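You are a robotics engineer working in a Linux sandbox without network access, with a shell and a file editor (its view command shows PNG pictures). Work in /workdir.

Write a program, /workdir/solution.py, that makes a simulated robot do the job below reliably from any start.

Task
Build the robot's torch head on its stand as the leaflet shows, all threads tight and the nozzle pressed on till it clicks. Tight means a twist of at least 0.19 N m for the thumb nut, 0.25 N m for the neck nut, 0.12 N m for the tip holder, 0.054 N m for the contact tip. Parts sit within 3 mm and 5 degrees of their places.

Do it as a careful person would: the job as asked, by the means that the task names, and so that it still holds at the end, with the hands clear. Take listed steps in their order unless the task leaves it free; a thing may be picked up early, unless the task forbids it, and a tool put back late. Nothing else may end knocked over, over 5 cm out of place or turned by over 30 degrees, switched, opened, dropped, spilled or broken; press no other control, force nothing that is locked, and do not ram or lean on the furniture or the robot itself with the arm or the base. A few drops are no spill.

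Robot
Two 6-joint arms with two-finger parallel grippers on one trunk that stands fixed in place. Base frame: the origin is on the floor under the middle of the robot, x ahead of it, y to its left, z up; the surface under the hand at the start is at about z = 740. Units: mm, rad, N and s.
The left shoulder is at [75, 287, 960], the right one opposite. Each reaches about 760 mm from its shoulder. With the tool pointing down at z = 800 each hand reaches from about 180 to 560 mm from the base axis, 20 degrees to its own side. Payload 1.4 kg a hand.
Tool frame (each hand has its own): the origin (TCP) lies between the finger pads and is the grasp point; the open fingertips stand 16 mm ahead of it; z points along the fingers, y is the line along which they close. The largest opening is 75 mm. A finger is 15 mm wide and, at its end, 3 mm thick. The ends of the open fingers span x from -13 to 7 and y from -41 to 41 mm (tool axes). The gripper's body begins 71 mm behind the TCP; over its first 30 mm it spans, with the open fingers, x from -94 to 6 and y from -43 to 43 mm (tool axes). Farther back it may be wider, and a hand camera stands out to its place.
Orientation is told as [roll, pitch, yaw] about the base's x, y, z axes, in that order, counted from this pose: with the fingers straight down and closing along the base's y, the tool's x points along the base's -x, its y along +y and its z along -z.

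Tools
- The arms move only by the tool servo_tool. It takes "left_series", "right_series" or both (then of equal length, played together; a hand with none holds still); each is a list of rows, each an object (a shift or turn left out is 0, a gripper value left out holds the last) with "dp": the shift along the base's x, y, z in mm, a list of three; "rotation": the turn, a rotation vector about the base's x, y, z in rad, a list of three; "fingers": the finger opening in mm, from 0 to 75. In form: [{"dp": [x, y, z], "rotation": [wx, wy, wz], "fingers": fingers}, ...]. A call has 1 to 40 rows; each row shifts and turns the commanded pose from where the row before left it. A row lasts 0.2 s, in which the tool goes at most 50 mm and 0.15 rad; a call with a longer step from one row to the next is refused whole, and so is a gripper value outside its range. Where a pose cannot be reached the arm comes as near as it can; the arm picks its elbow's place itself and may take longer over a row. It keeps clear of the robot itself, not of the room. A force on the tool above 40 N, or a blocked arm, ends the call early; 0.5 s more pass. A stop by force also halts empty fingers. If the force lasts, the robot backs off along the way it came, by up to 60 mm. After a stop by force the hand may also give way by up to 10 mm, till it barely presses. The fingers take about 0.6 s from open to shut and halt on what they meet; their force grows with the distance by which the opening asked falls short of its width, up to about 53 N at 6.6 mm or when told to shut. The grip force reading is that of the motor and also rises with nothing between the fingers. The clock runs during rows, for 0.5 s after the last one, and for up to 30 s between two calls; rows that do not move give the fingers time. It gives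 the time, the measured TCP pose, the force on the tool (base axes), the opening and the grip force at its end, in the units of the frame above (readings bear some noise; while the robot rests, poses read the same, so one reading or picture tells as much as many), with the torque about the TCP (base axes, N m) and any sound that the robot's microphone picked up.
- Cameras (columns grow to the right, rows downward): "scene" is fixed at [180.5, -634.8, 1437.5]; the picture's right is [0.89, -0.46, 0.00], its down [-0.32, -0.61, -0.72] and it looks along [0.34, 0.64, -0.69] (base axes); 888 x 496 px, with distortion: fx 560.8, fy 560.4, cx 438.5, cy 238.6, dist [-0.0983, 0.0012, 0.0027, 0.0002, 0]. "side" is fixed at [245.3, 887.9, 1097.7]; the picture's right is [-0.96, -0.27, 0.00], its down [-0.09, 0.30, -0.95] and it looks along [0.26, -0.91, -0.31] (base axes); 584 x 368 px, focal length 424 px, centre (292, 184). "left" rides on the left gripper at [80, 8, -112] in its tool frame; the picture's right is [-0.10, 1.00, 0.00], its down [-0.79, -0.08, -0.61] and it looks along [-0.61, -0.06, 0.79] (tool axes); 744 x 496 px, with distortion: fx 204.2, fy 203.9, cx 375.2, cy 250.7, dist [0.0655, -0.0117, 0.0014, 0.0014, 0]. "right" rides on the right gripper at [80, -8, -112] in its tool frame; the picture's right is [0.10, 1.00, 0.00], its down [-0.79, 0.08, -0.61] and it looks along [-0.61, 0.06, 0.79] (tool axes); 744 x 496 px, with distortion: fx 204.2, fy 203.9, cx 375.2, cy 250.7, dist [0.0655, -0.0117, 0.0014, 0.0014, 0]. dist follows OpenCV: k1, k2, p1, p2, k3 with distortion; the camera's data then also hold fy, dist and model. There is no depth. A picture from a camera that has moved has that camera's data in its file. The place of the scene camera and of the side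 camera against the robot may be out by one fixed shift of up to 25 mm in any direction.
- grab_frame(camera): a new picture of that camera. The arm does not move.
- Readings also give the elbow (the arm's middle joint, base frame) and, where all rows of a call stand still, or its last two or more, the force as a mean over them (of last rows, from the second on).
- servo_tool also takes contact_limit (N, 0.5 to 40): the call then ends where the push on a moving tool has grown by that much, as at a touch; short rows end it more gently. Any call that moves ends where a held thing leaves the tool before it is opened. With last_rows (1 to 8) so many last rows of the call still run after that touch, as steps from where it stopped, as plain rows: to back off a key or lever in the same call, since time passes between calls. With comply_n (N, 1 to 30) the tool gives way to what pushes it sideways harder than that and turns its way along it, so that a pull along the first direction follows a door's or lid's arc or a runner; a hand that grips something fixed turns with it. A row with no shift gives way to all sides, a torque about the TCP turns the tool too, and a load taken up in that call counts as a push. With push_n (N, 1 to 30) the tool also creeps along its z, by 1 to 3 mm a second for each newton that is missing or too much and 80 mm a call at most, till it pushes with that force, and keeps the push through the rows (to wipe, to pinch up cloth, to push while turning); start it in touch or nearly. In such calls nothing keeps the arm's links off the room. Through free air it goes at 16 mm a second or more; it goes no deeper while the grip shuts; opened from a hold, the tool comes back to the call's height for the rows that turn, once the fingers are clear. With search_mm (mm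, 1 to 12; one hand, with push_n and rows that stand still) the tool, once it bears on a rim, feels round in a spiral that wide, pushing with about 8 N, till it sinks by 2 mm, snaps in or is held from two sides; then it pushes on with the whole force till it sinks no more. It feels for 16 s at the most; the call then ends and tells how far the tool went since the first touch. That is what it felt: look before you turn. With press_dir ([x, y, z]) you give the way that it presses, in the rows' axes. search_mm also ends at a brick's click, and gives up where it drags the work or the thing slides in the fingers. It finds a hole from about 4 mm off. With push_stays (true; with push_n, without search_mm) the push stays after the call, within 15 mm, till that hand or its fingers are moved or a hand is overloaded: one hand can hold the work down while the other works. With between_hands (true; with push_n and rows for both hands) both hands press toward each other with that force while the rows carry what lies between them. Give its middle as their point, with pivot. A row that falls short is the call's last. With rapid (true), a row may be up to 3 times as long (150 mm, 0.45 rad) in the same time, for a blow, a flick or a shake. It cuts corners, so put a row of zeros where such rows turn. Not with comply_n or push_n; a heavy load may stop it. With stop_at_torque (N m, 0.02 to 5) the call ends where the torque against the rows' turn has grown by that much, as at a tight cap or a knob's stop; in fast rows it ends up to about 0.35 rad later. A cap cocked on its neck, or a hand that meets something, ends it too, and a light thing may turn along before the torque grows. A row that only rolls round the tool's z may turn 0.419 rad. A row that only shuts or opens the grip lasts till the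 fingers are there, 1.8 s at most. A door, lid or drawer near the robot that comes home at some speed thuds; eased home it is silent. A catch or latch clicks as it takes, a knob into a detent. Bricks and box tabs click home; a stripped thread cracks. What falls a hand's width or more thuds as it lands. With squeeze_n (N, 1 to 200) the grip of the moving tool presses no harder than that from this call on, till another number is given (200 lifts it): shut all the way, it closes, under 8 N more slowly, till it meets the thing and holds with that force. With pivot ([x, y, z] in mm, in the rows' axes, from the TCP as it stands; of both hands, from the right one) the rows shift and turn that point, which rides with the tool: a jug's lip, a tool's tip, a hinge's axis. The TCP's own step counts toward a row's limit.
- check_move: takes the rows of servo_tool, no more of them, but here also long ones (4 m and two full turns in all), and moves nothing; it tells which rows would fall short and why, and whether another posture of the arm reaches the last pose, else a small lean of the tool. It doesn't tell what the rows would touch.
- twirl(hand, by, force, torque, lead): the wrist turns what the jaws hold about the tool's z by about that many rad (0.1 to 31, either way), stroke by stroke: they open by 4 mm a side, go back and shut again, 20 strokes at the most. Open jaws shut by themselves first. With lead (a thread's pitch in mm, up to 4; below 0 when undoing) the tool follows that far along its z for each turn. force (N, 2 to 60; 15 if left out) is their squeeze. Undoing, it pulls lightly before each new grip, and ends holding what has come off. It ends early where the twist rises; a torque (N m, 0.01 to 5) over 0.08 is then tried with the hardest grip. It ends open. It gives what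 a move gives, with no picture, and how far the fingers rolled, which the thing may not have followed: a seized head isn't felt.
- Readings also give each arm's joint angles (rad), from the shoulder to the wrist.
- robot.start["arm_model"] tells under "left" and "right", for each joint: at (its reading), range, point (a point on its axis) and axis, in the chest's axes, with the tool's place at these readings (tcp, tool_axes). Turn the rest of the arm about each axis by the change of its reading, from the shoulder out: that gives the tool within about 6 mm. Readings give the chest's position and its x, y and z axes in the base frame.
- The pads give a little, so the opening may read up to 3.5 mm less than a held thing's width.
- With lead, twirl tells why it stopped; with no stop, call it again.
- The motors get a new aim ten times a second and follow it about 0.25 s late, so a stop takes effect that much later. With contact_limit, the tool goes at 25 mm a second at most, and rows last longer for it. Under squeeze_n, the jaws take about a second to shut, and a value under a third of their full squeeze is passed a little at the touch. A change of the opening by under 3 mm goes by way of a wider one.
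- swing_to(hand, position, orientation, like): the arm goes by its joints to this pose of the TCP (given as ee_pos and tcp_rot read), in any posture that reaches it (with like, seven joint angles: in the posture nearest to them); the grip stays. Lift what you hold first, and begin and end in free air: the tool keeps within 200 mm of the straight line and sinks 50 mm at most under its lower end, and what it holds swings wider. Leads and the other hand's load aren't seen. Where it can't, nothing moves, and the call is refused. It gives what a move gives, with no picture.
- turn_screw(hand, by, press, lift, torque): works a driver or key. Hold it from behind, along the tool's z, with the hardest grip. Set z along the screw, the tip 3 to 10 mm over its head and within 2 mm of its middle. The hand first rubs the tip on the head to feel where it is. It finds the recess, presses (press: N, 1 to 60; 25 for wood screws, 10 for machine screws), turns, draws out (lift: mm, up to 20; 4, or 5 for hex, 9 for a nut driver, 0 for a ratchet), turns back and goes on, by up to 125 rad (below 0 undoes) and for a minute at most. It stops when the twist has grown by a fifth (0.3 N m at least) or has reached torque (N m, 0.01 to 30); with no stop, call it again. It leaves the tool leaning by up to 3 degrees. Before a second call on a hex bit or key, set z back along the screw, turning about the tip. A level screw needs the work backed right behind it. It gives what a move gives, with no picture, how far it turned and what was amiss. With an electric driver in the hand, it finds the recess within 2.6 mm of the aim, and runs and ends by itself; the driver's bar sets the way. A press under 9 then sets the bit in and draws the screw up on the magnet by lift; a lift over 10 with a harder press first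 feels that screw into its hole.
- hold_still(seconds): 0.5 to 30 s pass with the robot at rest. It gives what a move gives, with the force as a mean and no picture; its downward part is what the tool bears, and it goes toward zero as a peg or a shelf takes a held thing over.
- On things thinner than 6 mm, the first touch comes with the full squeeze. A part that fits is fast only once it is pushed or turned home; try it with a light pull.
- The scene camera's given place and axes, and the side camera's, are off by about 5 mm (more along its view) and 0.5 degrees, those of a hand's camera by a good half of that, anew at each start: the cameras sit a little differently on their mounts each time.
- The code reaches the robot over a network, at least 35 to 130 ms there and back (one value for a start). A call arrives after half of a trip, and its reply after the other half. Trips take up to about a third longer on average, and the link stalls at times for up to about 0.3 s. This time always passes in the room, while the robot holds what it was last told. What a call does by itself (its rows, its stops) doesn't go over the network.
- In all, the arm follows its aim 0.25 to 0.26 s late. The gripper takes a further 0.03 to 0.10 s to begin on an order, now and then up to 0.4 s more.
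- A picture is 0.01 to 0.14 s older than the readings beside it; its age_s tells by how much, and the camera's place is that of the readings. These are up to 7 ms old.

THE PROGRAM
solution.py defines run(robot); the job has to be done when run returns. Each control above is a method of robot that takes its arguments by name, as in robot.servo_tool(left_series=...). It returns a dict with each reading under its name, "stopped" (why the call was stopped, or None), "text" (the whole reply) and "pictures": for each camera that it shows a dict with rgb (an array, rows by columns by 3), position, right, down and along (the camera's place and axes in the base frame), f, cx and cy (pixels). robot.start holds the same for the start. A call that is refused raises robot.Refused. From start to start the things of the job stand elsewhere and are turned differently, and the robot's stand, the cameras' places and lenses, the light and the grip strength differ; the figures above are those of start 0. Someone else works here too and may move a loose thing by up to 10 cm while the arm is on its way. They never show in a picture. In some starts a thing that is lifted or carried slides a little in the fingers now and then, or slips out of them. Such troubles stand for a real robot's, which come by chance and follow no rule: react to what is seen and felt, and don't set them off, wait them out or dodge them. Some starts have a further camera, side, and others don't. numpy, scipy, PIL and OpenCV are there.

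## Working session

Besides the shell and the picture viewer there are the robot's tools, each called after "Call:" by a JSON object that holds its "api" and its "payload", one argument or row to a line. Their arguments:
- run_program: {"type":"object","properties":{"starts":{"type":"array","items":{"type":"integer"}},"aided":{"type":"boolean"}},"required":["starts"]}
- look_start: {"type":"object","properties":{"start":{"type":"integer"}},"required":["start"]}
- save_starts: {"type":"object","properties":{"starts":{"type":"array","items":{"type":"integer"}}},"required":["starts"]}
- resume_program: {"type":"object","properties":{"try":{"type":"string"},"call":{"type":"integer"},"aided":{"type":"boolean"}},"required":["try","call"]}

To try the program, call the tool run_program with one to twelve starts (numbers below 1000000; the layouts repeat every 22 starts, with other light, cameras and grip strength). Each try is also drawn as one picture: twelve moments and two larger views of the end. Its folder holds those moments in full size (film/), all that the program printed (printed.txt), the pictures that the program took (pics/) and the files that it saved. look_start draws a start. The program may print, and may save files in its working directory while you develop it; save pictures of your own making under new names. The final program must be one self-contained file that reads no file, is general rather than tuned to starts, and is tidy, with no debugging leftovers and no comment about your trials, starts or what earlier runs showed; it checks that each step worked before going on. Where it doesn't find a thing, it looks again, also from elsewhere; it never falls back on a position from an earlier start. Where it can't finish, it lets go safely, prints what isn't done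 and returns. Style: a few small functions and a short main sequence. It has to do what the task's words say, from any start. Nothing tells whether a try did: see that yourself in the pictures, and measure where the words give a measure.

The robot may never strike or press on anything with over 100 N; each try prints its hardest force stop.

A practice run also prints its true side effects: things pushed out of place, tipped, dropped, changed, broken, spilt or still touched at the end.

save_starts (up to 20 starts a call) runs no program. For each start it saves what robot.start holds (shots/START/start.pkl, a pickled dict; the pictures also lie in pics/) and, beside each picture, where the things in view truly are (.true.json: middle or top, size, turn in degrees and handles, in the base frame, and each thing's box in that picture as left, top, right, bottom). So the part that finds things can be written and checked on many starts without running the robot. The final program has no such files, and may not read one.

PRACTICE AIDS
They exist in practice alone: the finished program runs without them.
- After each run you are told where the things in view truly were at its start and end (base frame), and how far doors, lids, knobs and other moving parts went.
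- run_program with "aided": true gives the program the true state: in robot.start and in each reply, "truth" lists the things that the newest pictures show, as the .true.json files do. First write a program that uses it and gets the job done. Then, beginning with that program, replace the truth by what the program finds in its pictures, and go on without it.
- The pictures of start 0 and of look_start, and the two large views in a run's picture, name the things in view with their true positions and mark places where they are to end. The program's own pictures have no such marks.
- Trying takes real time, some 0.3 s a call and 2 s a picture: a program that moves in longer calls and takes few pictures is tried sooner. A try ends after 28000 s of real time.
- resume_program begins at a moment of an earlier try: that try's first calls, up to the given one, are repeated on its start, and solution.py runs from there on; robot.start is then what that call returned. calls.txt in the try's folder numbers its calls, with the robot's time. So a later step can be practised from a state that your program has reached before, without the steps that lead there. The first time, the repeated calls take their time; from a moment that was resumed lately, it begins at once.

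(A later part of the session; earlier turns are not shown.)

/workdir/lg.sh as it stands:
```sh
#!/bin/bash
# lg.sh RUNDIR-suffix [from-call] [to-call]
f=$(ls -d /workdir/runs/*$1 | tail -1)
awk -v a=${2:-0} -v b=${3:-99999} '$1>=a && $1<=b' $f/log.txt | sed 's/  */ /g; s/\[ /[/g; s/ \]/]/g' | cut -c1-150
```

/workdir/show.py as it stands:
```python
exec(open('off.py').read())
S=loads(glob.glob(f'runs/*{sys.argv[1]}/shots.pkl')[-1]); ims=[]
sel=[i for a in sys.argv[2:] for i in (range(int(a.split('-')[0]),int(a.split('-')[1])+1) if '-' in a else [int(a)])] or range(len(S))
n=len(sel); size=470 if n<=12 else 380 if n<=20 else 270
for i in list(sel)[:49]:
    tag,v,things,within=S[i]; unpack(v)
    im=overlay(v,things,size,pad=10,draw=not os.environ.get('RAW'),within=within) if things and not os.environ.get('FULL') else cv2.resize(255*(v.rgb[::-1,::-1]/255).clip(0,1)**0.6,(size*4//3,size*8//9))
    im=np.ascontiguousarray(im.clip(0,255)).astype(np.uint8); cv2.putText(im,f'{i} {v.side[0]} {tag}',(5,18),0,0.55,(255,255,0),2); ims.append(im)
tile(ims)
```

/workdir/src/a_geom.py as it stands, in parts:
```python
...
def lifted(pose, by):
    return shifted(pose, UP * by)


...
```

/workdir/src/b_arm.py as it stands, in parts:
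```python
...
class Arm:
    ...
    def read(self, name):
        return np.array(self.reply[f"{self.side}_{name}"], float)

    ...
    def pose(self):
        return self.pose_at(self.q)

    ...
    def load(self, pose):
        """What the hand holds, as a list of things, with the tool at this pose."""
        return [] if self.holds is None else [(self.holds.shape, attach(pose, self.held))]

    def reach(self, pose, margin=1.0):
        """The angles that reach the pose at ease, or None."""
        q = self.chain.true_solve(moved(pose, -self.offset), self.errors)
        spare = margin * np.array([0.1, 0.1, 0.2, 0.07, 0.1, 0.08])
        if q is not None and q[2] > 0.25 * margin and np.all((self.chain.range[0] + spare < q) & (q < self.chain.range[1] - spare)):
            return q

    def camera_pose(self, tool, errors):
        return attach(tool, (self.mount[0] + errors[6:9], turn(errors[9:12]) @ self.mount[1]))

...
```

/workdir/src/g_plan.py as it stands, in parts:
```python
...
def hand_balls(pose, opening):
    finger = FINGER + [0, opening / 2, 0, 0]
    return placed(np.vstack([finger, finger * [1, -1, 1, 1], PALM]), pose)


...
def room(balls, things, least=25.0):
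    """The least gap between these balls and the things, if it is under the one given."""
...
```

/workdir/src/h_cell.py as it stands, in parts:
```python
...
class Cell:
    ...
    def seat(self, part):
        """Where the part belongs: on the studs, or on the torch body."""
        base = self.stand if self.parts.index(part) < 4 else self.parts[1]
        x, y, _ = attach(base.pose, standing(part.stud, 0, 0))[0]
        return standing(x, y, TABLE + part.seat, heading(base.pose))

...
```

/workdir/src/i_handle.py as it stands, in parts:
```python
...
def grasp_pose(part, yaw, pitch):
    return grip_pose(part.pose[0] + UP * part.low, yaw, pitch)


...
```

View /workdir/v/a.png

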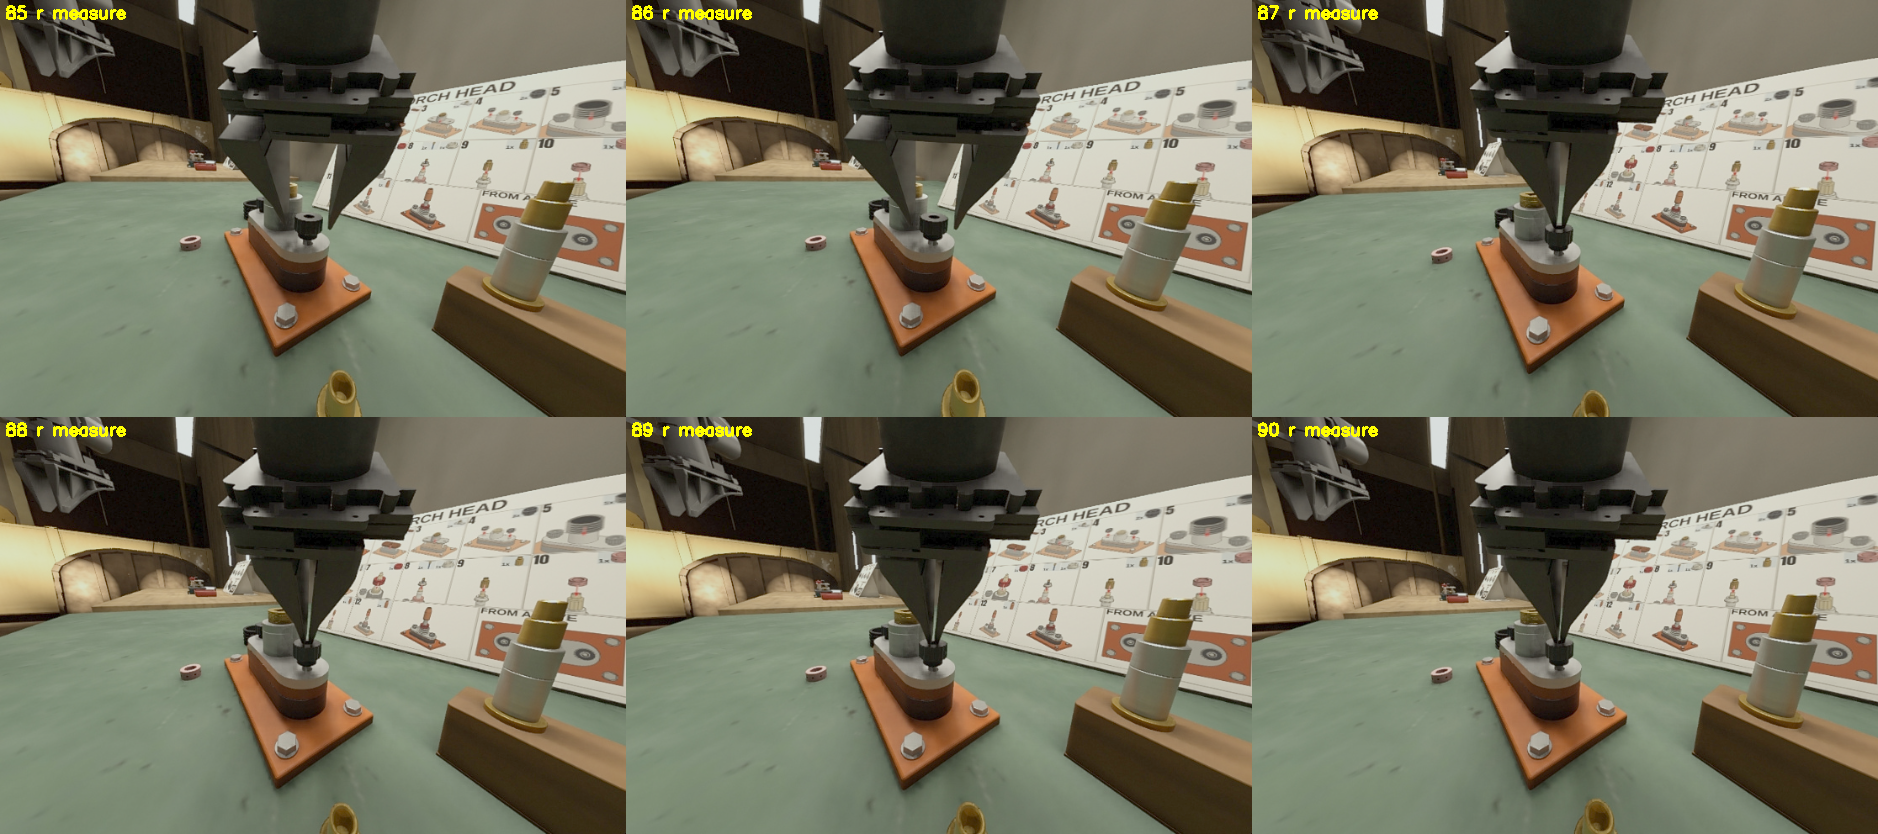

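```bash
cd /workdir; ./lg.sh 046_start99 396 475 | grep -v "plan thumb" | head -40; echo ------; ./lg.sh 046_start102 | grep -v -e " sink " | awk '/PART thumb/{n++} n>=2' | grep -v confirm | cut -c1-130 | head -120
```

```text
 396 798 #90 measure 0.4 [0. 0. 7.96] [0. 0. 0.] [(0.25, [-2.7, 0.6, -2.7], 0.45)]
 396 798 TROUBLE the thumb nut is not on the torch
 431 863 !! ["right hand out of reach, approached as far as the arm can: row 5 (row 5: the arm can't take that pose from thi"]
 431 863 TROUBLE the right arm did not get through: out of reach
 474 939 confirm rack [577.95 -164.96 740.] 1.57 0.72
 474 939 confirm rubber boot [520.77 207.1 740.] 0.0 0.67
 474 939 confirm neck nut [341.78 -141.21 740.] 0.0 0.8
 474 940 confirm insulator sleeve [459.05 -232.11 740.] 0.0 0.75
 474 940 confirm gas nozzle [645.16 -244.79 740.] 0.0 0.73
 474 941 confirm torch neck [577.9 -104.77 764.] 1.57 0.63
 474 941 confirm thumb nut [213.33 -551.3 740.] 0.0 0.25
 474 941 confirm thumb nut [538.05 196.08 740.] 0.0 0.5
 474 942 confirm gas diffuser [415.56 129.57 740.] 0.0 0.77
 474 943 confirm tip holder [460.46 -82.33 740.] 0.0 0.74
 474 943 confirm contact tip [577.87 -219.63 775.] 1.57 0.69
 474 943 confirm wire liner [577.71 -164.87 744.] 1.57 0.69
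 474 943 #91 survey 0 [0. 0. 0.] [0. 0. 0.] [(0.92,), (0.9,)]
 474 948 drag left []
 474 948 TROUBLE the thumb nut is out of reach
------
 355 801 PART thumb nut
 355 801 plan thumb nut left 2.28 -0.08 0.65
 358 806 #98 spot 0.6 [0.1 -0.09 0.] [0. 0. 0.] [(0.67,)]
 361 808 #99 spot 0.56 [-0.2 0.74 0.] [0. 0. 0.] [(0.49,)]
 363 809 at grasp [0.06 -0.07 -0.36]
 364 810 opening 22.8 58.4
 365 811 #100 spot 0.48 [1.76 -0.66 0.] [0. 0. 0.] [(0.56,)]
 370 830 watcher [427.39 -102.09 810.65] worker -1.45
 372 832 #101 gauge 0.63 [-1.25 -0.18 1.34] [0. -0.2 -0.] [(0.68, [0.1, 0.0, -0.0], 0.65), (0.68, [0.1, -0.8, -0.7], 0.6)]
 372 832 gauged e [-2.4 1.8 32.4] [0.3 0.1 1.8] cmd [0.6 -2.4 -1.3] F [-3.5 1.7 0.6] 22.8
 376 837 #103 gauge 0.57 [0.39 -0.02 -0.2] [0. 0.1 -0.] [(0.69, [0.0, 0.0, -0.1], 0.67), (0.0,)]
 376 837 gauged e [-2.1 1.7 7.1] [0.7 0.7 0.8] cmd [0.1 -2.4 -0.3] F [-1.5 0.6 1.1] 22.8
 379 840 #105 gauge 0.63 [0.07 0.01 -0.24] [0. -0. -0.] [(0.69, [0.0, 0.0, -0.1], 0.68), (0.0,)]
 379 840 gauged e [0.2 0.6 3.6] [0.4 0.2 0.8] cmd [0.4 -1.5 -0.5] F [-2.2 0.4 1.8] 22.8
 390 849 #107 gauge 0.73 [-0.17 -0.01 0.21] [-0. -0.1 0.] [(0.68, [0.1, 0.0, -0.1], 0.66), (0.0,)]
 390 849 blocked e [-0.4 0.7 1.3] [-0.2 0.3 0.8] cmd [-0.3 -0.1 -2.] F [-1. 1.4 2.6] 22.8
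 396 865 screw right 0.65 0.81 2.0
 402 878 #109 spot 0.65 [0. 0. -0.34] [0. 0. 0.] [(0.77,)]
 407 882 #110 measure 0.63 [0. 0. 9.75] [0. 0. 0.] [(0.8, [-0.3, -0.7, -1.7], 0.57)]
 412 888 stroke 2.0 0.1 19.8 0.02 [-0.5 -1.8 5.2] 1.99
 415 892 #111 measure 0.66 [0. 0. 9.02] [0. 0. 0.] [(0.79, [0.1, -0.6, -1.1], 0.59)]
 420 900 stroke 2.0 22.7 32.9 0.1 [-0.8 -1.3 0.4] 1.97
 423 903 #112 measure 0.65 [0. 0. 8.61] [0. 0. 0.] [(0.78, [0.2, -0.7, -1.1], 0.59)]
 428 911 stroke 2.0 0.0 0.0 0.05 [-7.6 -2.4 16.5] 1.98
 431 917 #113 measure 0.58 [0. 0. 8.11] [0. 0. 0.] [(0.74, [-0.5, -0.4, -1.2], 0.6)]
 436 927 stroke 2.0 22.6 30.7 0.14 [0.8 0.6 0.3] 1.97
 439 932 #114 measure 0.66 [0. 0. 7.93] [0. 0. 0.] [(0.8, [0.3, -0.7, -1.0], 0.59)]
 444 940 stroke 2.0 22.7 30.2 0.09 [1.2 -1.5 -1.5] 1.97
 447 943 #115 measure 0.64 [0. 0. 7.83] [0. 0. 0.] [(0.8, [0.1, -0.7, -1.1], 0.58)]
 452 951 stroke 2.0 0.1 0.5 0.01 [-6.9 -3.7 17.9] 1.99
 455 956 #116 measure 0.67 [0. 0. 7.3] [0. 0. 0.] [(0.8, [0.3, -0.7, -1.0], 0.59)]
 460 966 stroke 2.0 22.8 29.7 0.15 [-0.7 -0.5 -0.4] 1.96
 463 970 #117 measure 0.64 [0. 0. 7.11] [0. 0. 0.] [(0.8, [0.2, -0.7, -1.1], 0.59)]
 468 977 stroke 2.0 22.7 34.3 0.15 [0.3 -0.4 -1.] 1.98
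 471 981 #118 measure 0.64 [0. 0. 6.53] [0. 0. 0.] [(0.79, [0.2, -0.8, -1.1], 0.59)]
 476 988 stroke 2.0 22.9 34.0 0.12 [0.9 -1.8 -0.3] 1.97
 479 991 #119 measure 0.63 [0. 0. 6.09] [0. 0. 0.] [(0.8, [0.2, -0.8, -1.1], 0.58)]
 484 998 stroke 2.0 0.0 0.0 0.05 [-4.2 -2.3 13.4] 2.0
 487 1001 #120 measure 0.67 [0. 0. 5.54] [0. 0. 0.] [(0.8, [0.3, -0.7, -1.0], 0.58)]
 492 1010 stroke 2.0 22.8 34.4 0.14 [0.6 -0.2 0.] 1.97
 495 1014 #121 measure 0.63 [0. 0. 5.22] [0. 0. 0.] [(0.81, [0.2, -0.7, -1.0], 0.58)]
 500 1021 stroke 2.0 22.9 34.9 0.13 [0.9 0.1 -0.8] 1.96
 503 1024 #122 measure 0.65 [0. 0. 4.62] [0. 0. 0.] [(0.79, [0.1, -0.7, -1.1], 0.58)]
 508 1030 stroke 2.0 23.6 30.6 0.14 [1.5 -1.3 -1.4] 1.97
 511 1033 #123 measure 0.64 [0. 0. 4.2] [0. 0. 0.] [(0.8, [0.1, -0.7, -1.1], 0.57)]
 516 1042 stroke 2.0 22.8 30.3 0.11 [1.2 -1.6 -0.5] 1.97
 519 1046 #124 measure 0.64 [0. 0. 3.81] [0. 0. 0.] [(0.79, [0.1, -0.6, -1.1], 0.57)]
 524 1056 stroke 2.0 22.9 35.1 0.13 [1.3 -2. 0.3] 1.99
 527 1059 #125 measure 0.65 [0. 0. 3.47] [0. 0. 0.] [(0.8, [0.1, -0.7, -1.1], 0.57)]
 532 1069 stroke 2.0 22.7 34.3 0.11 [0.1 -2. -0.7] 1.97
 535 1073 #126 measure 0.65 [0. 0. 3.09] [0. 0. 0.] [(0.79, [0.1, -0.7, -1.1], 0.57)]
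 540 1086 stroke 2.0 22.8 34.7 0.15 [-0.6 -1.7 -0.6] 1.98
 543 1090 #127 measure 0.65 [0. 0. 2.72] [0. 0. 0.] [(0.8, [-0.1, -0.6, -1.2], 0.57)]
 548 1107 stroke 2.0 22.8 34.3 0.11 [0.2 -0.5 0.4] 1.97
 551 1112 #128 measure 0.65 [0. 0. 2.45] [0. 0. 0.] [(0.8, [0.0, -0.6, -1.1], 0.57)]
 556 1125 stroke 2.0 22.9 30.1 0.13 [0.1 -2.1 -0.7] 1.97
 559 1130 #129 measure 0.64 [0. 0. 2.16] [0. 0. 0.] [(0.79, [0.0, -0.7, -1.2], 0.56)]
 564 1141 !! stopped in row 14 (right hand): the torque grew by the amount asked; the commanded pose is 
 564 1141 stroke 2.0 22.6 34.0 -0.31 [2.6 3.3 1.8] 1.27
 567 1144 #130 measure 0.63 [0. 0. 2.06] [0. 0. 0.] [(0.79, [-0.0, -0.8, -1.4], 0.55)]
 572 1150 !! stopped in row 4 (right hand): the torque grew by the amount asked; the commanded pose is 
 572 1150 stroke 1.0 22.6 32.8 -0.27 [-4.7 -1.2 0.1] 0.29
 575 1153 #131 measure 0.63 [0. 0. 2.01] [0. 0. 0.] [(0.78, [-0.1, -0.6, -1.4], 0.56)]
 580 1159 !! stopped in row 5 (right hand): the torque grew by the amount asked; the commanded pose is 
 580 1159 stroke 1.0 22.3 34.0 -0.2 [-2.9 -2.9 0.7] 0.35
 583 1162 #132 measure 0.64 [0. 0. 2.06] [0. 0. 0.] [(0.78, [-0.1, -0.7, -1.4], 0.57)]
 584 1164 TROUBLE the thumb nut does not turn down
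 630 1256 #133 survey 0 [0. 0. 0.] [0. 0. 0.] [(0.85,), (0.91,)]
 630 1257 screw right 0.5 0.86 1.9
 633 1267 #152 spot 0.65 [0. 0. 0.56] [0. 0. 0.] [(0.81,)]
 638 1272 #153 measure 0.63 [-0.01 -0.72 2.04] [0. 0. 0.] [(0.79, [-0.2, -0.8, -1.1], 0.56)]
 640 1275 !! stopped in row 4 (right hand): the arm was blocked; the commanded pose is now the measured 
 643 1280 !! stopped in row 7 (right hand): the force on the tool passed its limit at 52 N (the reading 
 643 1280 stroke 1.9 0.0 0.9 -0.02 [-7.3 -5.7 9.3] 0.59
 646 1285 #154 measure 0.62 [-0.01 -0.72 2.17] [0. 0. 0.] [(0.8, [-0.1, -0.9, -1.3], 0.57)]
 651 1295 !! stopped in row 6 (right hand): the force on the tool passed its limit at 50 N (the reading 
 651 1295 stroke 1.9 0.0 0.4 -0.02 [-7. -6.4 14.2] 0.48
 654 1301 #155 measure 0.61 [-0.01 -0.72 2.24] [0. 0. 0.] [(0.78, [-0.2, -0.7, -1.1], 0.56)]
 659 1315 !! stopped in row 3 (right hand): the torque grew by the amount asked; the commanded pose is 
 659 1315 stroke 1.9 23.3 30.7 -0.13 [-4.3 -6.6 16.] 0.24
 662 1322 #156 measure 0.61 [-0.01 -0.72 2.09] [0. 0. 0.] [(0.8, [-0.2, -0.7, -1.3], 0.56)]
 667 1335 !! stopped in row 3 (right hand): the torque grew by the amount asked; the commanded pose is 
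 667 1335 stroke 1.0 22.3 30.6 -0.27 [-5.3 -2.1 -1.] 0.06
 670 1340 #157 measure 0.63 [-0.01 -0.72 2.16] [0. 0. 0.] [(0.8, [-0.2, -0.7, -1.3], 0.56)]
 675 1345 !! stopped in row 4 (right hand): the torque grew by the amount asked; the commanded pose is 
 675 1345 stroke 1.0 22.9 32.0 -0.27 [-5.3 -2. 0.4] 0.18
 678 1348 #158 measure 0.63 [-0.01 -0.72 2.13] [0. 0. 0.] [(0.8, [-0.2, -0.8, -1.3], 0.55)]
 679 1349 TROUBLE the thumb nut does not turn down
 725 1429 #159 survey 0 [0. 0. 0.] [0. 0. 0.] [(0.85,), (0.91,)]
 725 1430 screw right 0.8 0.91 2.0
 728 1437 #178 spot 0.61 [0. 0. 0.83] [0. 0. 0.] [(0.78,)]
 733 1440 #179 measure 0.64 [-0.05 -0.64 0.7] [0. 0. 0.] [(0.79, [0.1, -0.5, -1.1], 0.58)]
 738 1447 !! stopped in row 5 (right hand): the force on the tool passed its limit at 45 N (the reading 
 738 1447 stroke 2.0 0.0 0.0 0.22 [0.7 -4.5 5.4] 0.35
 739 1448 !! stopped in row 1 (right hand): the force on the tool passed its limit at 40 N (the reading 
 741 1451 #180 measure 0.0 [-0.05 -0.64 0.7] [0. 0. 0.] [(0.78, [-0.0, -0.1, -0.7], 0.6)]
 741 1451 TROUBLE the thumb nut is not on the torch
 787 1538 #181 survey 0 [0. 0. 0.] [0. 0. 0.] [(0.85,), (0.91,)]
 787 1539 screw right 0.65 0.86 1.9
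 790 1546 #200 spot 0.62 [0. 0. 0.36] [0. 0. 0.] [(0.78,)]
 795 1549 #201 measure 0.63 [-0.1 -0.62 2.03] [0. 0. 0.] [(0.79, [-0.0, -0.7, -1.3], 0.58)]
 798 1555 stroke 1.9 0.0 21.7 0.0 [-7.8 -4.2 11.8] 1.87
 801 1565 #202 measure 0.63 [-0.1 -0.62 2.15] [0. 0. 0.] [(0.79, [-0.0, -0.8, -1.5], 0.56)]
 806 1575 stroke 1.9 0.0 0.0 0.03 [-9.3 -2.9 17.5] 1.88
 809 1585 #203 measure 0.63 [-0.1 -0.62 2.11] [0. 0. 0.] [(0.8, [-0.1, -0.6, -1.3], 0.58)]
 814 1593 !! stopped in row 3 (right hand): the torque grew by the amount asked; the commanded pose is 
 814 1593 stroke 1.9 23.0 31.0 -0.14 [-6.7 -1.7 -5.4] 0.17
 817 1597 #204 measure 0.63 [-0.1 -0.62 2.16] [0. 0. 0.] [(0.79, [-0.1, -0.7, -1.4], 0.56)]
 822 1602 !! stopped in row 3 (right hand): the torque grew by the amount asked; the commanded pose is 
 822 1602 stroke 1.0 22.4 32.8 -0.19 [-4.6 -1.4 -0.2] 0.22
 825 1604 #205 measure 0.63 [-0.1 -0.62 2.1] [0. 0. 0.] [(0.8, [-0.1, -0.7, -1.4], 0.56)]
 830 1609 stroke 1.0 22.9 31.9 0.22 [-0.2 -2.5 0.3] 0.94
 833 1612 #206 measure 0.63 [-0.1 -0.62 2.13] [0. 0. 0.] [(0.8, [-0.0, -0.8, -1.4], 0.56)]
 838 1620 stroke 1.9 0.0 9.9 0.05 [-5.5 -1.7 14.9] 1.86
 841 1626 #207 measure 0.63 [-0.1 -0.62 2.01] [0. 0. 0.] [(0.79, [-0.1, -0.6, -1.3], 0.57)]
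 846 1638 !! stopped in row 4 (right hand): the torque grew by the amount asked; the commanded pose is 
 846 1638 stroke 1.9 22.7 30.2 -0.27 [-5.7 -0.5 -6.] 0.32
 849 1641 #208 measure 0.62 [-0.1 -0.62 2.21] [0. 0. 0.] [(0.8, [-0.1, -0.8, -1.4], 0.56)]
 854 1647 !! stopped in row 8 (right hand): the held thing left the tool; the commanded pose is now the 
 854 1647 stroke 1.0 0.0 44.6 -0.03 [2.4 0.6 0.5] 0.94
```

```bash
cd /workdir; python3 show.py 046_start102 110 113 131 132 97 179; ./lg.sh 046_start102 0 356 | grep -e rests -e "confirm stand" -e measure | tail -8; ls runs/046_start102/film; cat > t39.py <<'E'
exec(open('off.py').read())
def say(*a): pass
def note(*a,**k): pass
for s,yaw in((102,1.81),(99,2.0)):
    C=load(f'runs/046_start{s}/st_3.pkl')['cell']; L,R=C.arms; p=C.parts[3]; p.pose=lifted(C.seat(p),7)
    print('stand',C.stand.pose[0],'body',C.parts[1].pose[0],'plate',C.parts[0].pose[0],'neck',C.parts[5].pose[0])
    for y in np.arange(yaw-0.3,yaw+0.25,0.1):
        tool=grasp_pose(p,y,0.65); q=R.reach(tool,0)
        cam=R.camera_pose(tool,R.errors)[0]
        print(round(y,2),'cam',cam.round(),'q',None if q is None else np.degrees(q).round(),[(o.name[:10],round(room(hand_balls(tool,34),[o.thing]),1)) for o in C.all if o.pose is not None and o is not p and room(hand_balls(tool,34),[o.thing])<20])
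    print(np.degrees(R.chain.range).round())
E
python3 t39.py
```

```text
 313 723 #90 measure 0.6 [0. 0. 3.61] [0. 0. 0.] [(0.78, [-1.0, -0.8, -0.7], 0.6)]
 319 738 #91 measure 0.6 [0. 0. 2.87] [0. 0. 0.] [(0.78, [-1.0, -0.9, -0.7], 0.59)]
 325 756 #92 measure 0.6 [0. 0. 2.38] [0. 0. 0.] [(0.78, [-1.0, -0.9, -0.7], 0.59)]
 331 771 #93 measure 0.6 [0. 0. 0.9] [0. 0. 0.] [(0.77, [-0.9, -1.0, -0.5], 0.59)]
 337 781 #94 measure 0.62 [0. 0. 0.3] [0. 0. 0.] [(0.78, [-0.7, -0.7, -0.5], 0.61)]
 345 789 #95 measure 0.62 [0. 0. 0.12] [0. 0. 0.] [(0.78, [-0.8, -1.0, -0.5], 0.58)]
 353 799 #96 measure 0.6 [0. 0. -0.02] [0. 0. 0.] [(0.77, [-0.9, -1.0, -0.5], 0.59)]
 355 801 rests thumb nut [-0.22 -0.32 -0.7 0. 0. 2.93]
00_0s.png
01_52s.png
02_115s.png
03_218s.png
04_370s.png
05_567s.png
06_880s.png
07_1144s.png
08_1410s.png
09_1660s.png
10_2051s.png
11_2444s.png
stand [508.54  64.5  740.  ] body [508.41  64.37 779.05] plate [509.4   64.53 768.34] neck [593.9  -89.33 764.  ]
1.51 cam [ 508. -119.  851.] q [27. 56. 50. 58. 31. 53.] [('stand', np.float64(13.4)), ('torch body', np.float64(12.1))]
1.61 cam [ 522. -119.  851.] q [27. 59. 44. 65. 33. 60.] [('stand', np.float64(13.4)), ('torch body', np.float64(12.1))]
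1.71 cam [ 535. -117.  851.] q [27. 63. 36. 73. 35. 67.] [('stand', np.float64(13.4)), ('torch body', np.float64(12.1))]
1.81 cam [ 548. -114.  851.] q [26. 69. 25. 82. 36. 74.] [('stand', np.float64(13.4)), ('torch body', np.float64(12.1))]
1.91 cam [ 561. -109.  851.] q None [('stand', np.float64(13.4)), ('torch body', np.float64(12.1)), ('torch neck', np.float64(17.4))]
2.01 cam [ 573. -104.  851.] q None [('stand', np.float64(13.4)), ('torch body', np.float64(12.1)), ('torch neck', np.float64(4.7))]
[[-148.  -88.  -12.  -74.  -88. -118.]
 [ 173.  118.  161.  102.   88.  118.]]
stand [497.68  50.46 740.  ] body [497.76  49.66 778.44] plate [498.29  50.05 768.  ] neck [ 578.11 -104.71  764.  ]
1.7 cam [ 524. -134.  853.] q [27. 57. 47. 64. 35. 65.] [('stand', np.float64(13.4)), ('torch body', np.float64(12.7))]
1.8 cam [ 537. -131.  853.] q [27. 61. 40. 72. 36. 72.] [('stand', np.float64(13.4)), ('torch body', np.float64(12.7))]
1.9 cam [ 550. -126.  853.] q [27. 65. 30. 81. 37. 80.] [('stand', np.float64(13.4)), ('torch body', np.float64(12.7)), ('torch neck', np.float64(15.5))]
2.0 cam [ 562. -121.  853.] q [27. 72. 16. 92. 38. 87.] [('stand', np.float64(13.4)), ('torch body', np.float64(12.7)), ('torch neck', np.float64(3.2))]
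2.1 cam [ 574. -113.  853.] q None [('stand', np.float64(13.4)), ('torch body', np.float64(12.7)), ('torch neck', np.float64(-6.6))]
2.2 cam [ 585. -105.  853.] q None [('stand', np.float64(13.4)), ('torch body', np.float64(12.7)), ('torch neck', np.float64(-8.7))]
[[-148.  -88.  -12.  -74.  -88. -118.]
 [ 173.  118.  161.  102.   88.  118.]]
```

View /workdir/v/a.png

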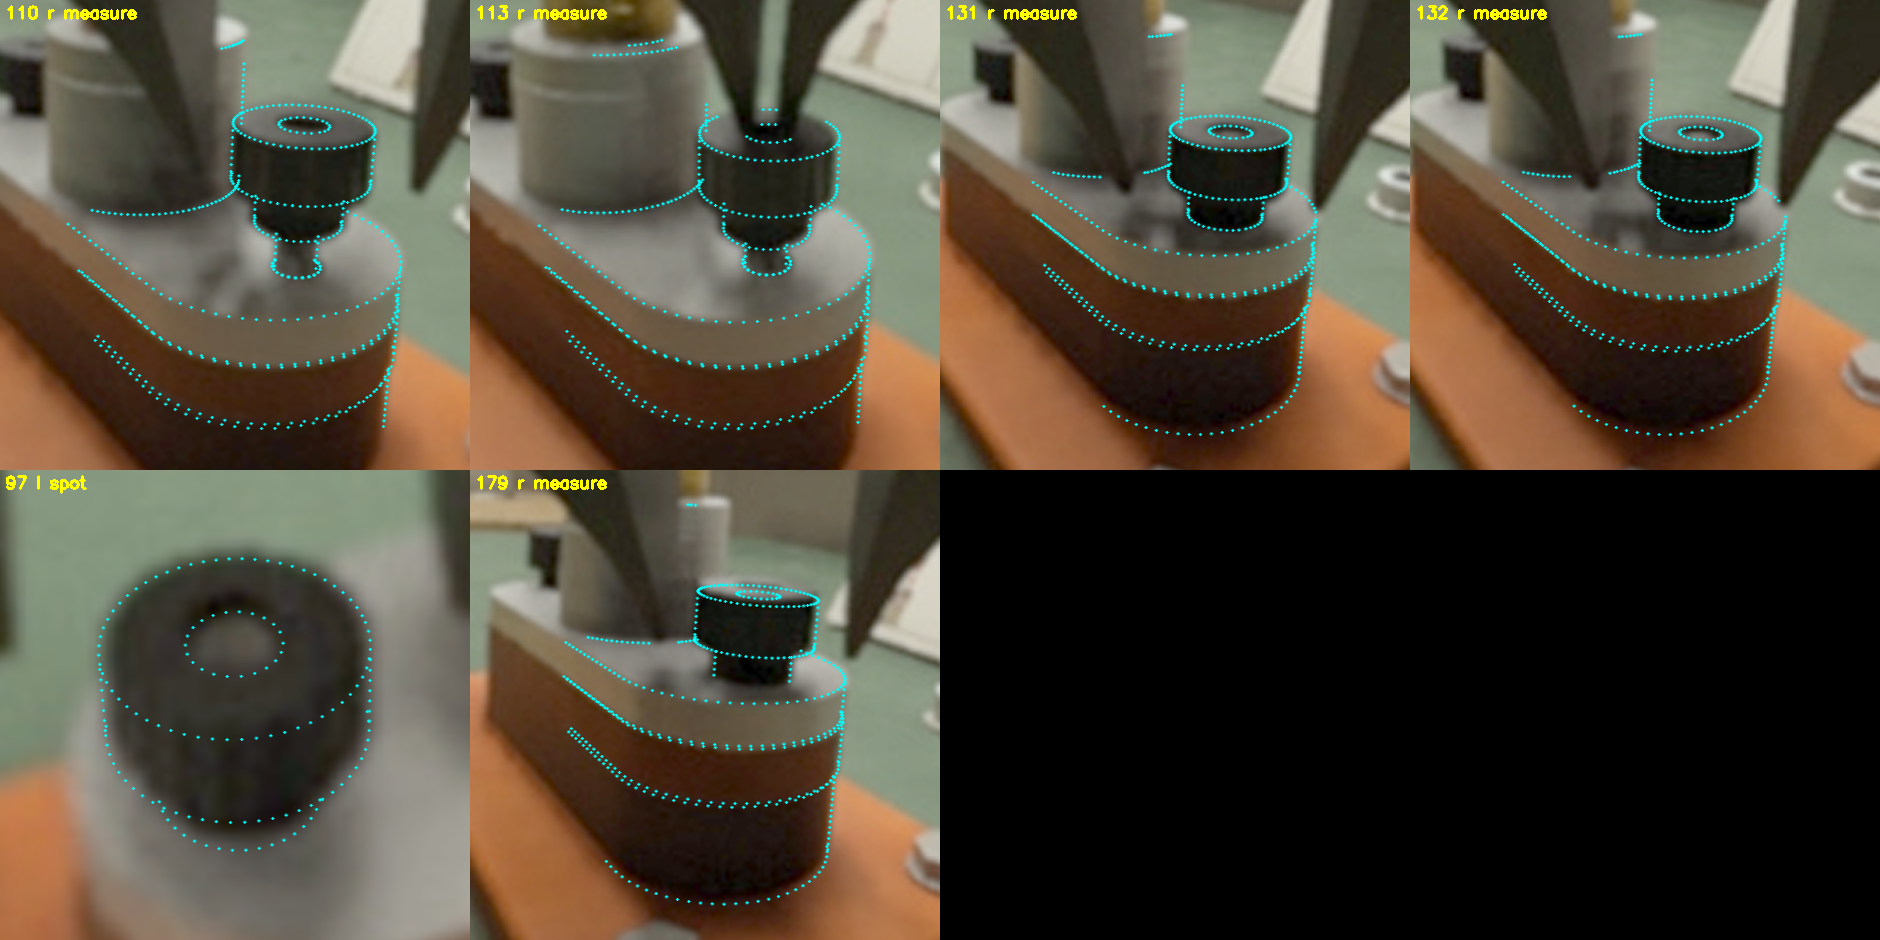

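```bash
cd /workdir; cat > t40.py <<'E'
exec(open('off.py').read())
import re
def say(*a): pass
def note(*a,**k): pass
for d in sorted(glob.glob('runs/046_*')):
    rows=[l.split() for l in open(d+'/log.txt')]
    idx=0; out=[]; cur=None
    for r in rows:
        if len(r)<3: continue
        if r[2]=='PART': idx+=1
        if r[2]=='screw':
            C=load(d+f'/st_{idx}.pkl')['cell']; p=C.parts[idx-1]; p.pose=lifted(C.seat(p),3); arm=C.arms[r[3]=='right']
            pitch,mid,w=map(float,r[4:7]); qs=[arm.reach(grasp_pose(p,mid+s*w/2,pitch),0) for s in(1,0,-1)]
            cur=[f'{p.name[:5]} {r[3][0]} p{pitch} w{w} q2',*[None if q is None else int(np.degrees(q[2])) for q in qs],'n',0,'miss',0]; out.append(cur)
        if r[2]=='stroke': cur[-3]+=1; cur[-1]+=float(r[4])<3
    print(d[-3:],' | '.join(' '.join(map(str,c)) for c in out[:7]))
E
python3 t40.py; grep -h rests runs/046_*/log.txt | sed 's/[][]//g' | awk '{k=$4" "$5; printf "%s %s %s %s\n",k,$6,$7,$8}' | sort | awk '{k=$1" "$2; a[k]=a[k]" "sprintf("%.1f",$5)} END{for(k in a) print k":"a[k]}'
```

```text
100 thumb l p0.35 w3.7 q2 40 70 43 n 12 miss 0 | thumb r p0.35 w3.0 q2 21 52 21 n 15 miss 0 | neck  l p0.35 w3.2 q2 29 57 28 n 8 miss 0 | tip h l p0.5 w2.6 q2 25 62 25 n 13 miss 0 | conta l p0.65 w2.4 q2 30 71 30 n 13 miss 0
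101 thumb l p0.35 w3.7 q2 49 74 47 n 12 miss 0 | thumb l p0.35 w3.2 q2 19 54 20 n 14 miss 0 | neck  l p0.35 w3.6 q2 30 62 30 n 7 miss 0 | tip h l p0.5 w2.8 q2 27 67 27 n 14 miss 0 | conta l p0.65 w2.6 q2 29 75 29 n 12 miss 0
102 thumb l p0.35 w3.7 q2 35 67 38 n 13 miss 0 | thumb r p0.65 w2.0 q2 26 71 55 n 22 miss 4 | thumb r p0.5 w1.9 q2 9 55 45 n 5 miss 2 | thumb r p0.8 w2.0 q2 14 82 70 n 1 miss 1 | thumb r p0.65 w1.9 q2 26 71 59 n 8 miss 4 | thumb r p0.65 w1.9 q2 26 71 59 n 8 miss 4 | thumb r p0.65 w1.9 q2 26 71 59 n 7 miss 3
103 thumb l p0.35 w3.0 q2 18 50 17 n 15 miss 0 | thumb r p0.35 w2.6 q2 46 70 66 n 17 miss 0 | neck  r p0.35 w3.6 q2 24 59 24 n 8 miss 0 | tip h r p0.65 w2.7 q2 35 78 24 n 12 miss 0 | conta r p0.8 w2.6 q2 30 86 29 n 14 miss 0
104 thumb l p0.5 w0.0 q2 59 59 59 n 0 miss 0 | thumb l p0.65 w2.0 q2 62 72 14 n 1 miss 0 | thumb l p0.5 w1.9 q2 48 57 19 n 1 miss 0 | thumb l p0.65 w2.0 q2 62 72 14 n 1 miss 0
105 thumb l p0.35 w3.7 q2 61 83 59 n 13 miss 0 | thumb l p0.35 w3.7 q2 46 72 43 n 13 miss 0 | neck  l p0.35 w3.7 q2 52 75 49 n 7 miss 0 | tip h l p0.35 w3.2 q2 42 64 41 n 10 miss 0 | conta l p0.5 w2.8 q2 40 72 40 n 11 miss 0
107 thumb l p0.35 w3.6 q2 32 64 32 n 13 miss 0 | thumb r p0.35 w2.9 q2 24 51 18 n 16 miss 0 | neck  l p0.5 w2.8 q2 27 68 25 n 10 miss 0 | tip h l p0.8 w2.5 q2 25 86 37 n 13 miss 0 | conta l p0.8 w2.4 q2 29 81 28 n 13 miss 0
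108 thumb l p0.35 w3.8 q2 58 82 58 n 12 miss 0 | thumb l p0.35 w3.8 q2 42 71 42 n 12 miss 0 | neck  l p0.35 w3.8 q2 48 74 48 n 7 miss 0 | tip h l p0.35 w3.2 q2 40 63 40 n 10 miss 0 | conta l p0.5 w2.8 q2 38 71 38 n 11 miss 0
t96 thumb l p0.35 w3.7 q2 27 63 31 n 13 miss 0 | thumb r p0.35 w2.7 q2 26 58 52 n 16 miss 0 | neck  l p0.5 w2.8 q2 18 64 18 n 9 miss 0 | tip h l p0.8 w2.5 q2 33 83 17 n 14 miss 0 | conta l p0.8 w2.4 q2 22 78 22 n 13 miss 0
t97 thumb l p0.35 w3.7 q2 64 85 62 n 15 miss 0
t98 thumb l p0.35 w3.8 q2 46 74 47 n 12 miss 0 | thumb l p0.35 w3.2 q2 19 53 18 n 14 miss 0 | neck  l p0.35 w3.6 q2 29 62 29 n 0 miss 0 | neck  l p0.35 w3.6 q2 29 62 29 n 8 miss 0 | tip h l p0.5 w2.8 q2 26 66 25 n 11 miss 0 | conta l p0.65 w2.6 q2 27 75 27 n 15 miss 0
t99 thumb l p0.35 w3.7 q2 36 67 39 n 13 miss 0 | thumb r p0.65 w2.2 q2 19 76 63 n 7 miss 4
torch neck: 0.6 -0.2 0.4 0.8 -0.2 0.3 0.5 -0.1
insulator sleeve: 0.5 0.4 0.6 0.1 0.9 0.9 0.2 1.1
insulating plate: 0.6 0.3 0.1 -0.0 0.5 0.3 0.3 0.6 0.6 -0.1 0.2 0.5
torch body: 0.7 1.4 0.8 1.1 0.5 0.8 0.1 1.0 0.7 0.4 0.9 0.3
contact tip: -1.0 -0.0 0.3 0.1 0.2 -0.6 0.7 -0.8
neck nut: 0.8 0.6 0.7 -0.1 -0.5 0.2 0.5 -0.2
thumb nut: -0.9 -0.8 -1.1 -0.6 -0.7 -0.6 -0.6 -0.7 -0.7 -0.3 -0.3 0.3 -0.9 -0.2 -0.1 -0.4 0.1 0.1 -0.4
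rubber boot: 1.3 1.3 1.3 1.3 1.2 0.7 1.0 0.7
gas diffuser: 0.8 0.7 0.2 1.0 0.8 -0.2 0.9 0.1
wire liner: -0.7 -0.6 -0.8 -0.1 -0.8 -0.9 -0.9 -1.1
tip holder: 1.1 1.2 1.0 0.7 0.5 1.2 -0.0 -0.1
gas nozzle: -0.8 2.6 -1.8 0.4 0.1 1.6 0.3 1.1 1.0
```

```bash
cd /workdir; ./lg.sh 046_start104 | grep -v -e " sink " -e "plan thumb nut None" | awk '/PART thumb/{n++} n>=1' | grep -v -e "confirm [rignwc]" -e "confirm torch" -e "confirm tip" | cut -c1-130 | head -60
```

```text
 155 424 PART thumb nut
 155 425 plan thumb nut left 1.86 0.05 0.65
 159 432 #44 spot 0.13 [1.47 0.63 0.] [0. 0. 0.] [(0.73,)]
 159 432 TROUBLE the thumb nut is not where it was
 203 515 confirm thumb nut [775.74 186.88 740.] 0.0 0.69
 203 515 confirm thumb nut [618.53 270.19 740.] 0.0 0.69
 203 516 #45 survey 0 [0. 0. 0.] [0. 0. 0.] [(0.94,), (0.89,)]
 203 517 plan thumb nut left 2.28 -0.05 0.75
 208 530 #64 spot 0.66 [-0.4 -0.19 0.] [0. 0. 0.] [(0.63,)]
 210 532 #65 spot 0.63 [0.03 -0.13 0.] [0. 0. 0.] [(0.49,)]
 212 533 at grasp [-0.29 0.75 -0.18]
 213 533 opening 22.2 53.8
 214 535 #66 spot 0.57 [0.73 -0.79 0.] [0. 0. 0.] [(0.56,)]
 220 552 watcher [531.92 -159.14 808.81] worker -0.6
 222 556 #67 gauge 0.55 [-0.47 -0.44 0.09] [-0. -0.4 0.] [(0.72, [-0.1, 0.0, -0.2], 0.63), (0.72, [-0.2, 0.1, -0.5], 0.61)]
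 222 556 gauged e [-0.9 5.4 28.2] [-0. 0.2 0.3] cmd [2.2 -3.5 0.7] F [0. -0.2 2.2] 22.2
 226 561 #69 gauge 0.64 [-0.13 0.03 -0.14] [-0. -0. 0.] [(0.7, [-0.2, -0.2, -0.2], 0.65), (0.0,)]
 226 561 gauged e [0.2 2.9 4.2] [0.2 0.3 0.3] cmd [2.3 -3.3 2.4] F [1.5 -0.1 0.5] 22.2
 232 567 #71 gauge 0.64 [0.38 -0.03 -0.25] [-0. 0.1 0.] [(0.7, [-0.1, -0.1, -0.2], 0.63), (0.0,)]
 232 567 gauged e [0.5 -1.3 4.6] [0. -0.1 -0.] cmd [2. -1.2 -0.6] F [0.6 -0.2 1.2] 22.2
 243 577 #73 gauge 0.65 [0.1 -0.05 0.33] [-0. 0.1 0.] [(0.68, [-0.1, 0.0, -0.3], 0.62), (0.0,)]
 243 577 blocked e [-0.8 0.2 1.1] [-0. 0.1 0.4] cmd [-0.4 -0.5 -1.8] F [-3.6 1.8 4.5] 22.3
 249 594 screw left 0.5 -0.62 0.0
 252 599 #75 spot 0.28 [0. 0. 1.47] [0. 0. 0.] [(0.81,)]
 252 599 TROUBLE the thumb nut is not where it was
 297 681 confirm thumb nut [775.9 186.91 740.] 0.0 0.69
 297 681 confirm thumb nut [556.06 398.04 740.] 0.0 0.38
 297 681 confirm thumb nut [770.2 192.75 740.] 0.0 0.5
 297 683 #76 survey 0 [0. 0. 0.] [0. 0. 0.] [(0.94,), (0.89,)]
 297 683 drag left [np.float64(67.0), np.float64(67.0)]
 302 695 #95 spot 0.69 [5.78 -5.37 0.] [0. 0. 0.] [(0.8,)]
 304 699 #96 spot 0.67 [0.25 0.41 0.] [0. 0. 0.] [(0.64,)]
 306 701 pressing [1.82 0.45 -1.51] [-2.5 1.4 2.7]
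 307 703 dragged [-63.82 9.64 -10.25] [3.5 0.2 -3.]
 347 787 confirm thumb nut [758.45 189.96 740.] 0.0 0.62
 347 787 confirm thumb nut [744.32 189.49 740.] 0.0 0.36
 347 787 confirm thumb nut [555.18 397.52 740.] 0.0 0.39
 347 787 confirm thumb nut [764.82 186.62 740.] 0.0 0.45
 347 787 confirm thumb nut [559.79 423.24 740.] 0.0 0.46
 347 788 confirm thumb nut [522.69 432.61 740.] 0.0 0.32
 347 788 confirm thumb nut [522.33 410.59 740.] 0.0 0.61
 347 789 #97 survey 0 [0. 0. 0.] [0. 0. 0.] [(0.93,), (0.89,)]
 347 793 drag left []
 347 793 TROUBLE the thumb nut is out of reach
 392 875 confirm thumb nut [758.55 190. 740.] 0.0 0.62
 392 875 confirm thumb nut [555.15 397.73 740.] 0.0 0.41
 392 876 confirm thumb nut [745.18 189.9 740.] 0.0 0.36
 392 876 confirm thumb nut [764.65 186.74 740.] 0.0 0.46
 392 876 confirm thumb nut [559.66 423.56 740.] 0.0 0.45
 392 876 confirm thumb nut [516.71 427.92 740.] 0.0 0.27
 392 878 confirm thumb nut [504.83 -18.3 784.27] 1.54 0.59
 392 878 #116 survey 0 [0. 0. 0.] [0. 0. 0.] [(0.93,), (0.89,)]
 392 879 screw left 0.65 -0.92 2.0
 397 894 #135 spot 0.45 [0. 0. 3.99] [0. 0. 0.] [(0.75,)]
 402 898 #136 measure 0.66 [-0.36 -0.29 8.34] [0. 0. 0.] [(0.75, [-0.1, 0.0, -0.2], 0.61)]
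 407 904 stroke 2.0 23.5 34.2 0.05 [-10.9 -0.4 -19.9] 1.96
 410 908 #137 measure 0.34 [-0.36 -0.29 6.94] [0. 0. 0.] [(0.08, [0.9, 0.4, 0.3], 0.39)]
 410 908 TROUBLE the thumb nut is not on the torch
 455 994 confirm thumb nut [758.43 190.01 740.] 0.0 0.62
 455 995 confirm thumb nut [554.93 397.36 740.] 0.0 0.39
```

```bash
cd /workdir; FULL=1 python3 show.py 046_start104 44 73 75 96 135 137; cp v/a.png v/b.png; python3 show.py 046_start104 73 75 95 96 135 136;  ./lg.sh 046_start104 233 252; awk '$1>=243 && $1<=253' runs/046_start104/calls.txt | tr '\n' ';'
```

```text
 233 568 sink 0.0 e [0.4 -0.6 2.7] [0. -0.1 -0.] cmd [1.8 -0.8 0.2] F [0. -0.2 1.1] 22.2
 234 569 sink 0.0 e [0. 0.2 -0.2] [0.1 -0. 0.] cmd [1.9 -1.1 1.] F [-0.2 -0.4 1.7] 22.2
 235 570 sink 0.6 e [0.2 1.1 -1.6] [0.1 -0. 0.] cmd [1.8 -2.1 0.4] F [-1.6 1.2 0.9] 22.2
 236 571 sink 0.3 e [-0.9 -0.3 -3.8] [0.2 0.2 0.] cmd [2.6 -1.6 0.5] F [-3.2 2. 1.3] 22.2
 237 571 sink 0.0 e [0.4 0.4 -7.4] [0.2 0.2 0.] cmd [2.1 -2.1 2.] F [-4.2 2. 0.3] 22.2
 238 572 sink 3.4 e [-0.2 0.1 -7.9] [0.1 0.1 0.] cmd [2.7 -1.8 -1.4] F [-3.9 3.6 8.2] 22.2
 239 573 sink 6.3 e [0.2 0.9 -9.] [0.1 0.1 0.] cmd [2.4 -2.6 -4.3] F [-7.6 4.1 14.2] 22.2
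 240 573 sink 7.8 e [-0.3 0.2 -9.6] [0.1 0.2 0.] cmd [2.6 -2.6 -5.8] F [-12.2 9.1 16.8] 22.3
 243 577 #73 gauge 0.65 [0.1 -0.05 0.33] [-0. 0.1 0.] [(0.68, [-0.1, 0.0, -0.3], 0.62), (0.0,)]
 243 577 blocked e [-0.8 0.2 1.1] [-0. 0.1 0.4] cmd [-0.4 -0.5 -1.8] F [-3.6 1.8 4.5] 22.3
 249 594 screw left 0.5 -0.62 0.0
 252 599 #75 spot 0.28 [0. 0. 1.47] [0. 0. 0.] [(0.81,)]
 252 599 TROUBLE the thumb nut is not where it was
243 554.8 s grab_frame;244 564.1 s servo_tool;245 567.7 s servo_tool;246 570.6 s servo_tool;247 571.9 s servo_tool;248 575.3 s servo_tool;249 576.9 s servo_tool;250 585.9 s servo_tool;251 586.9 s servo_tool;252 587.0 s grab_frame;253 588.5 s servo_tool;
```

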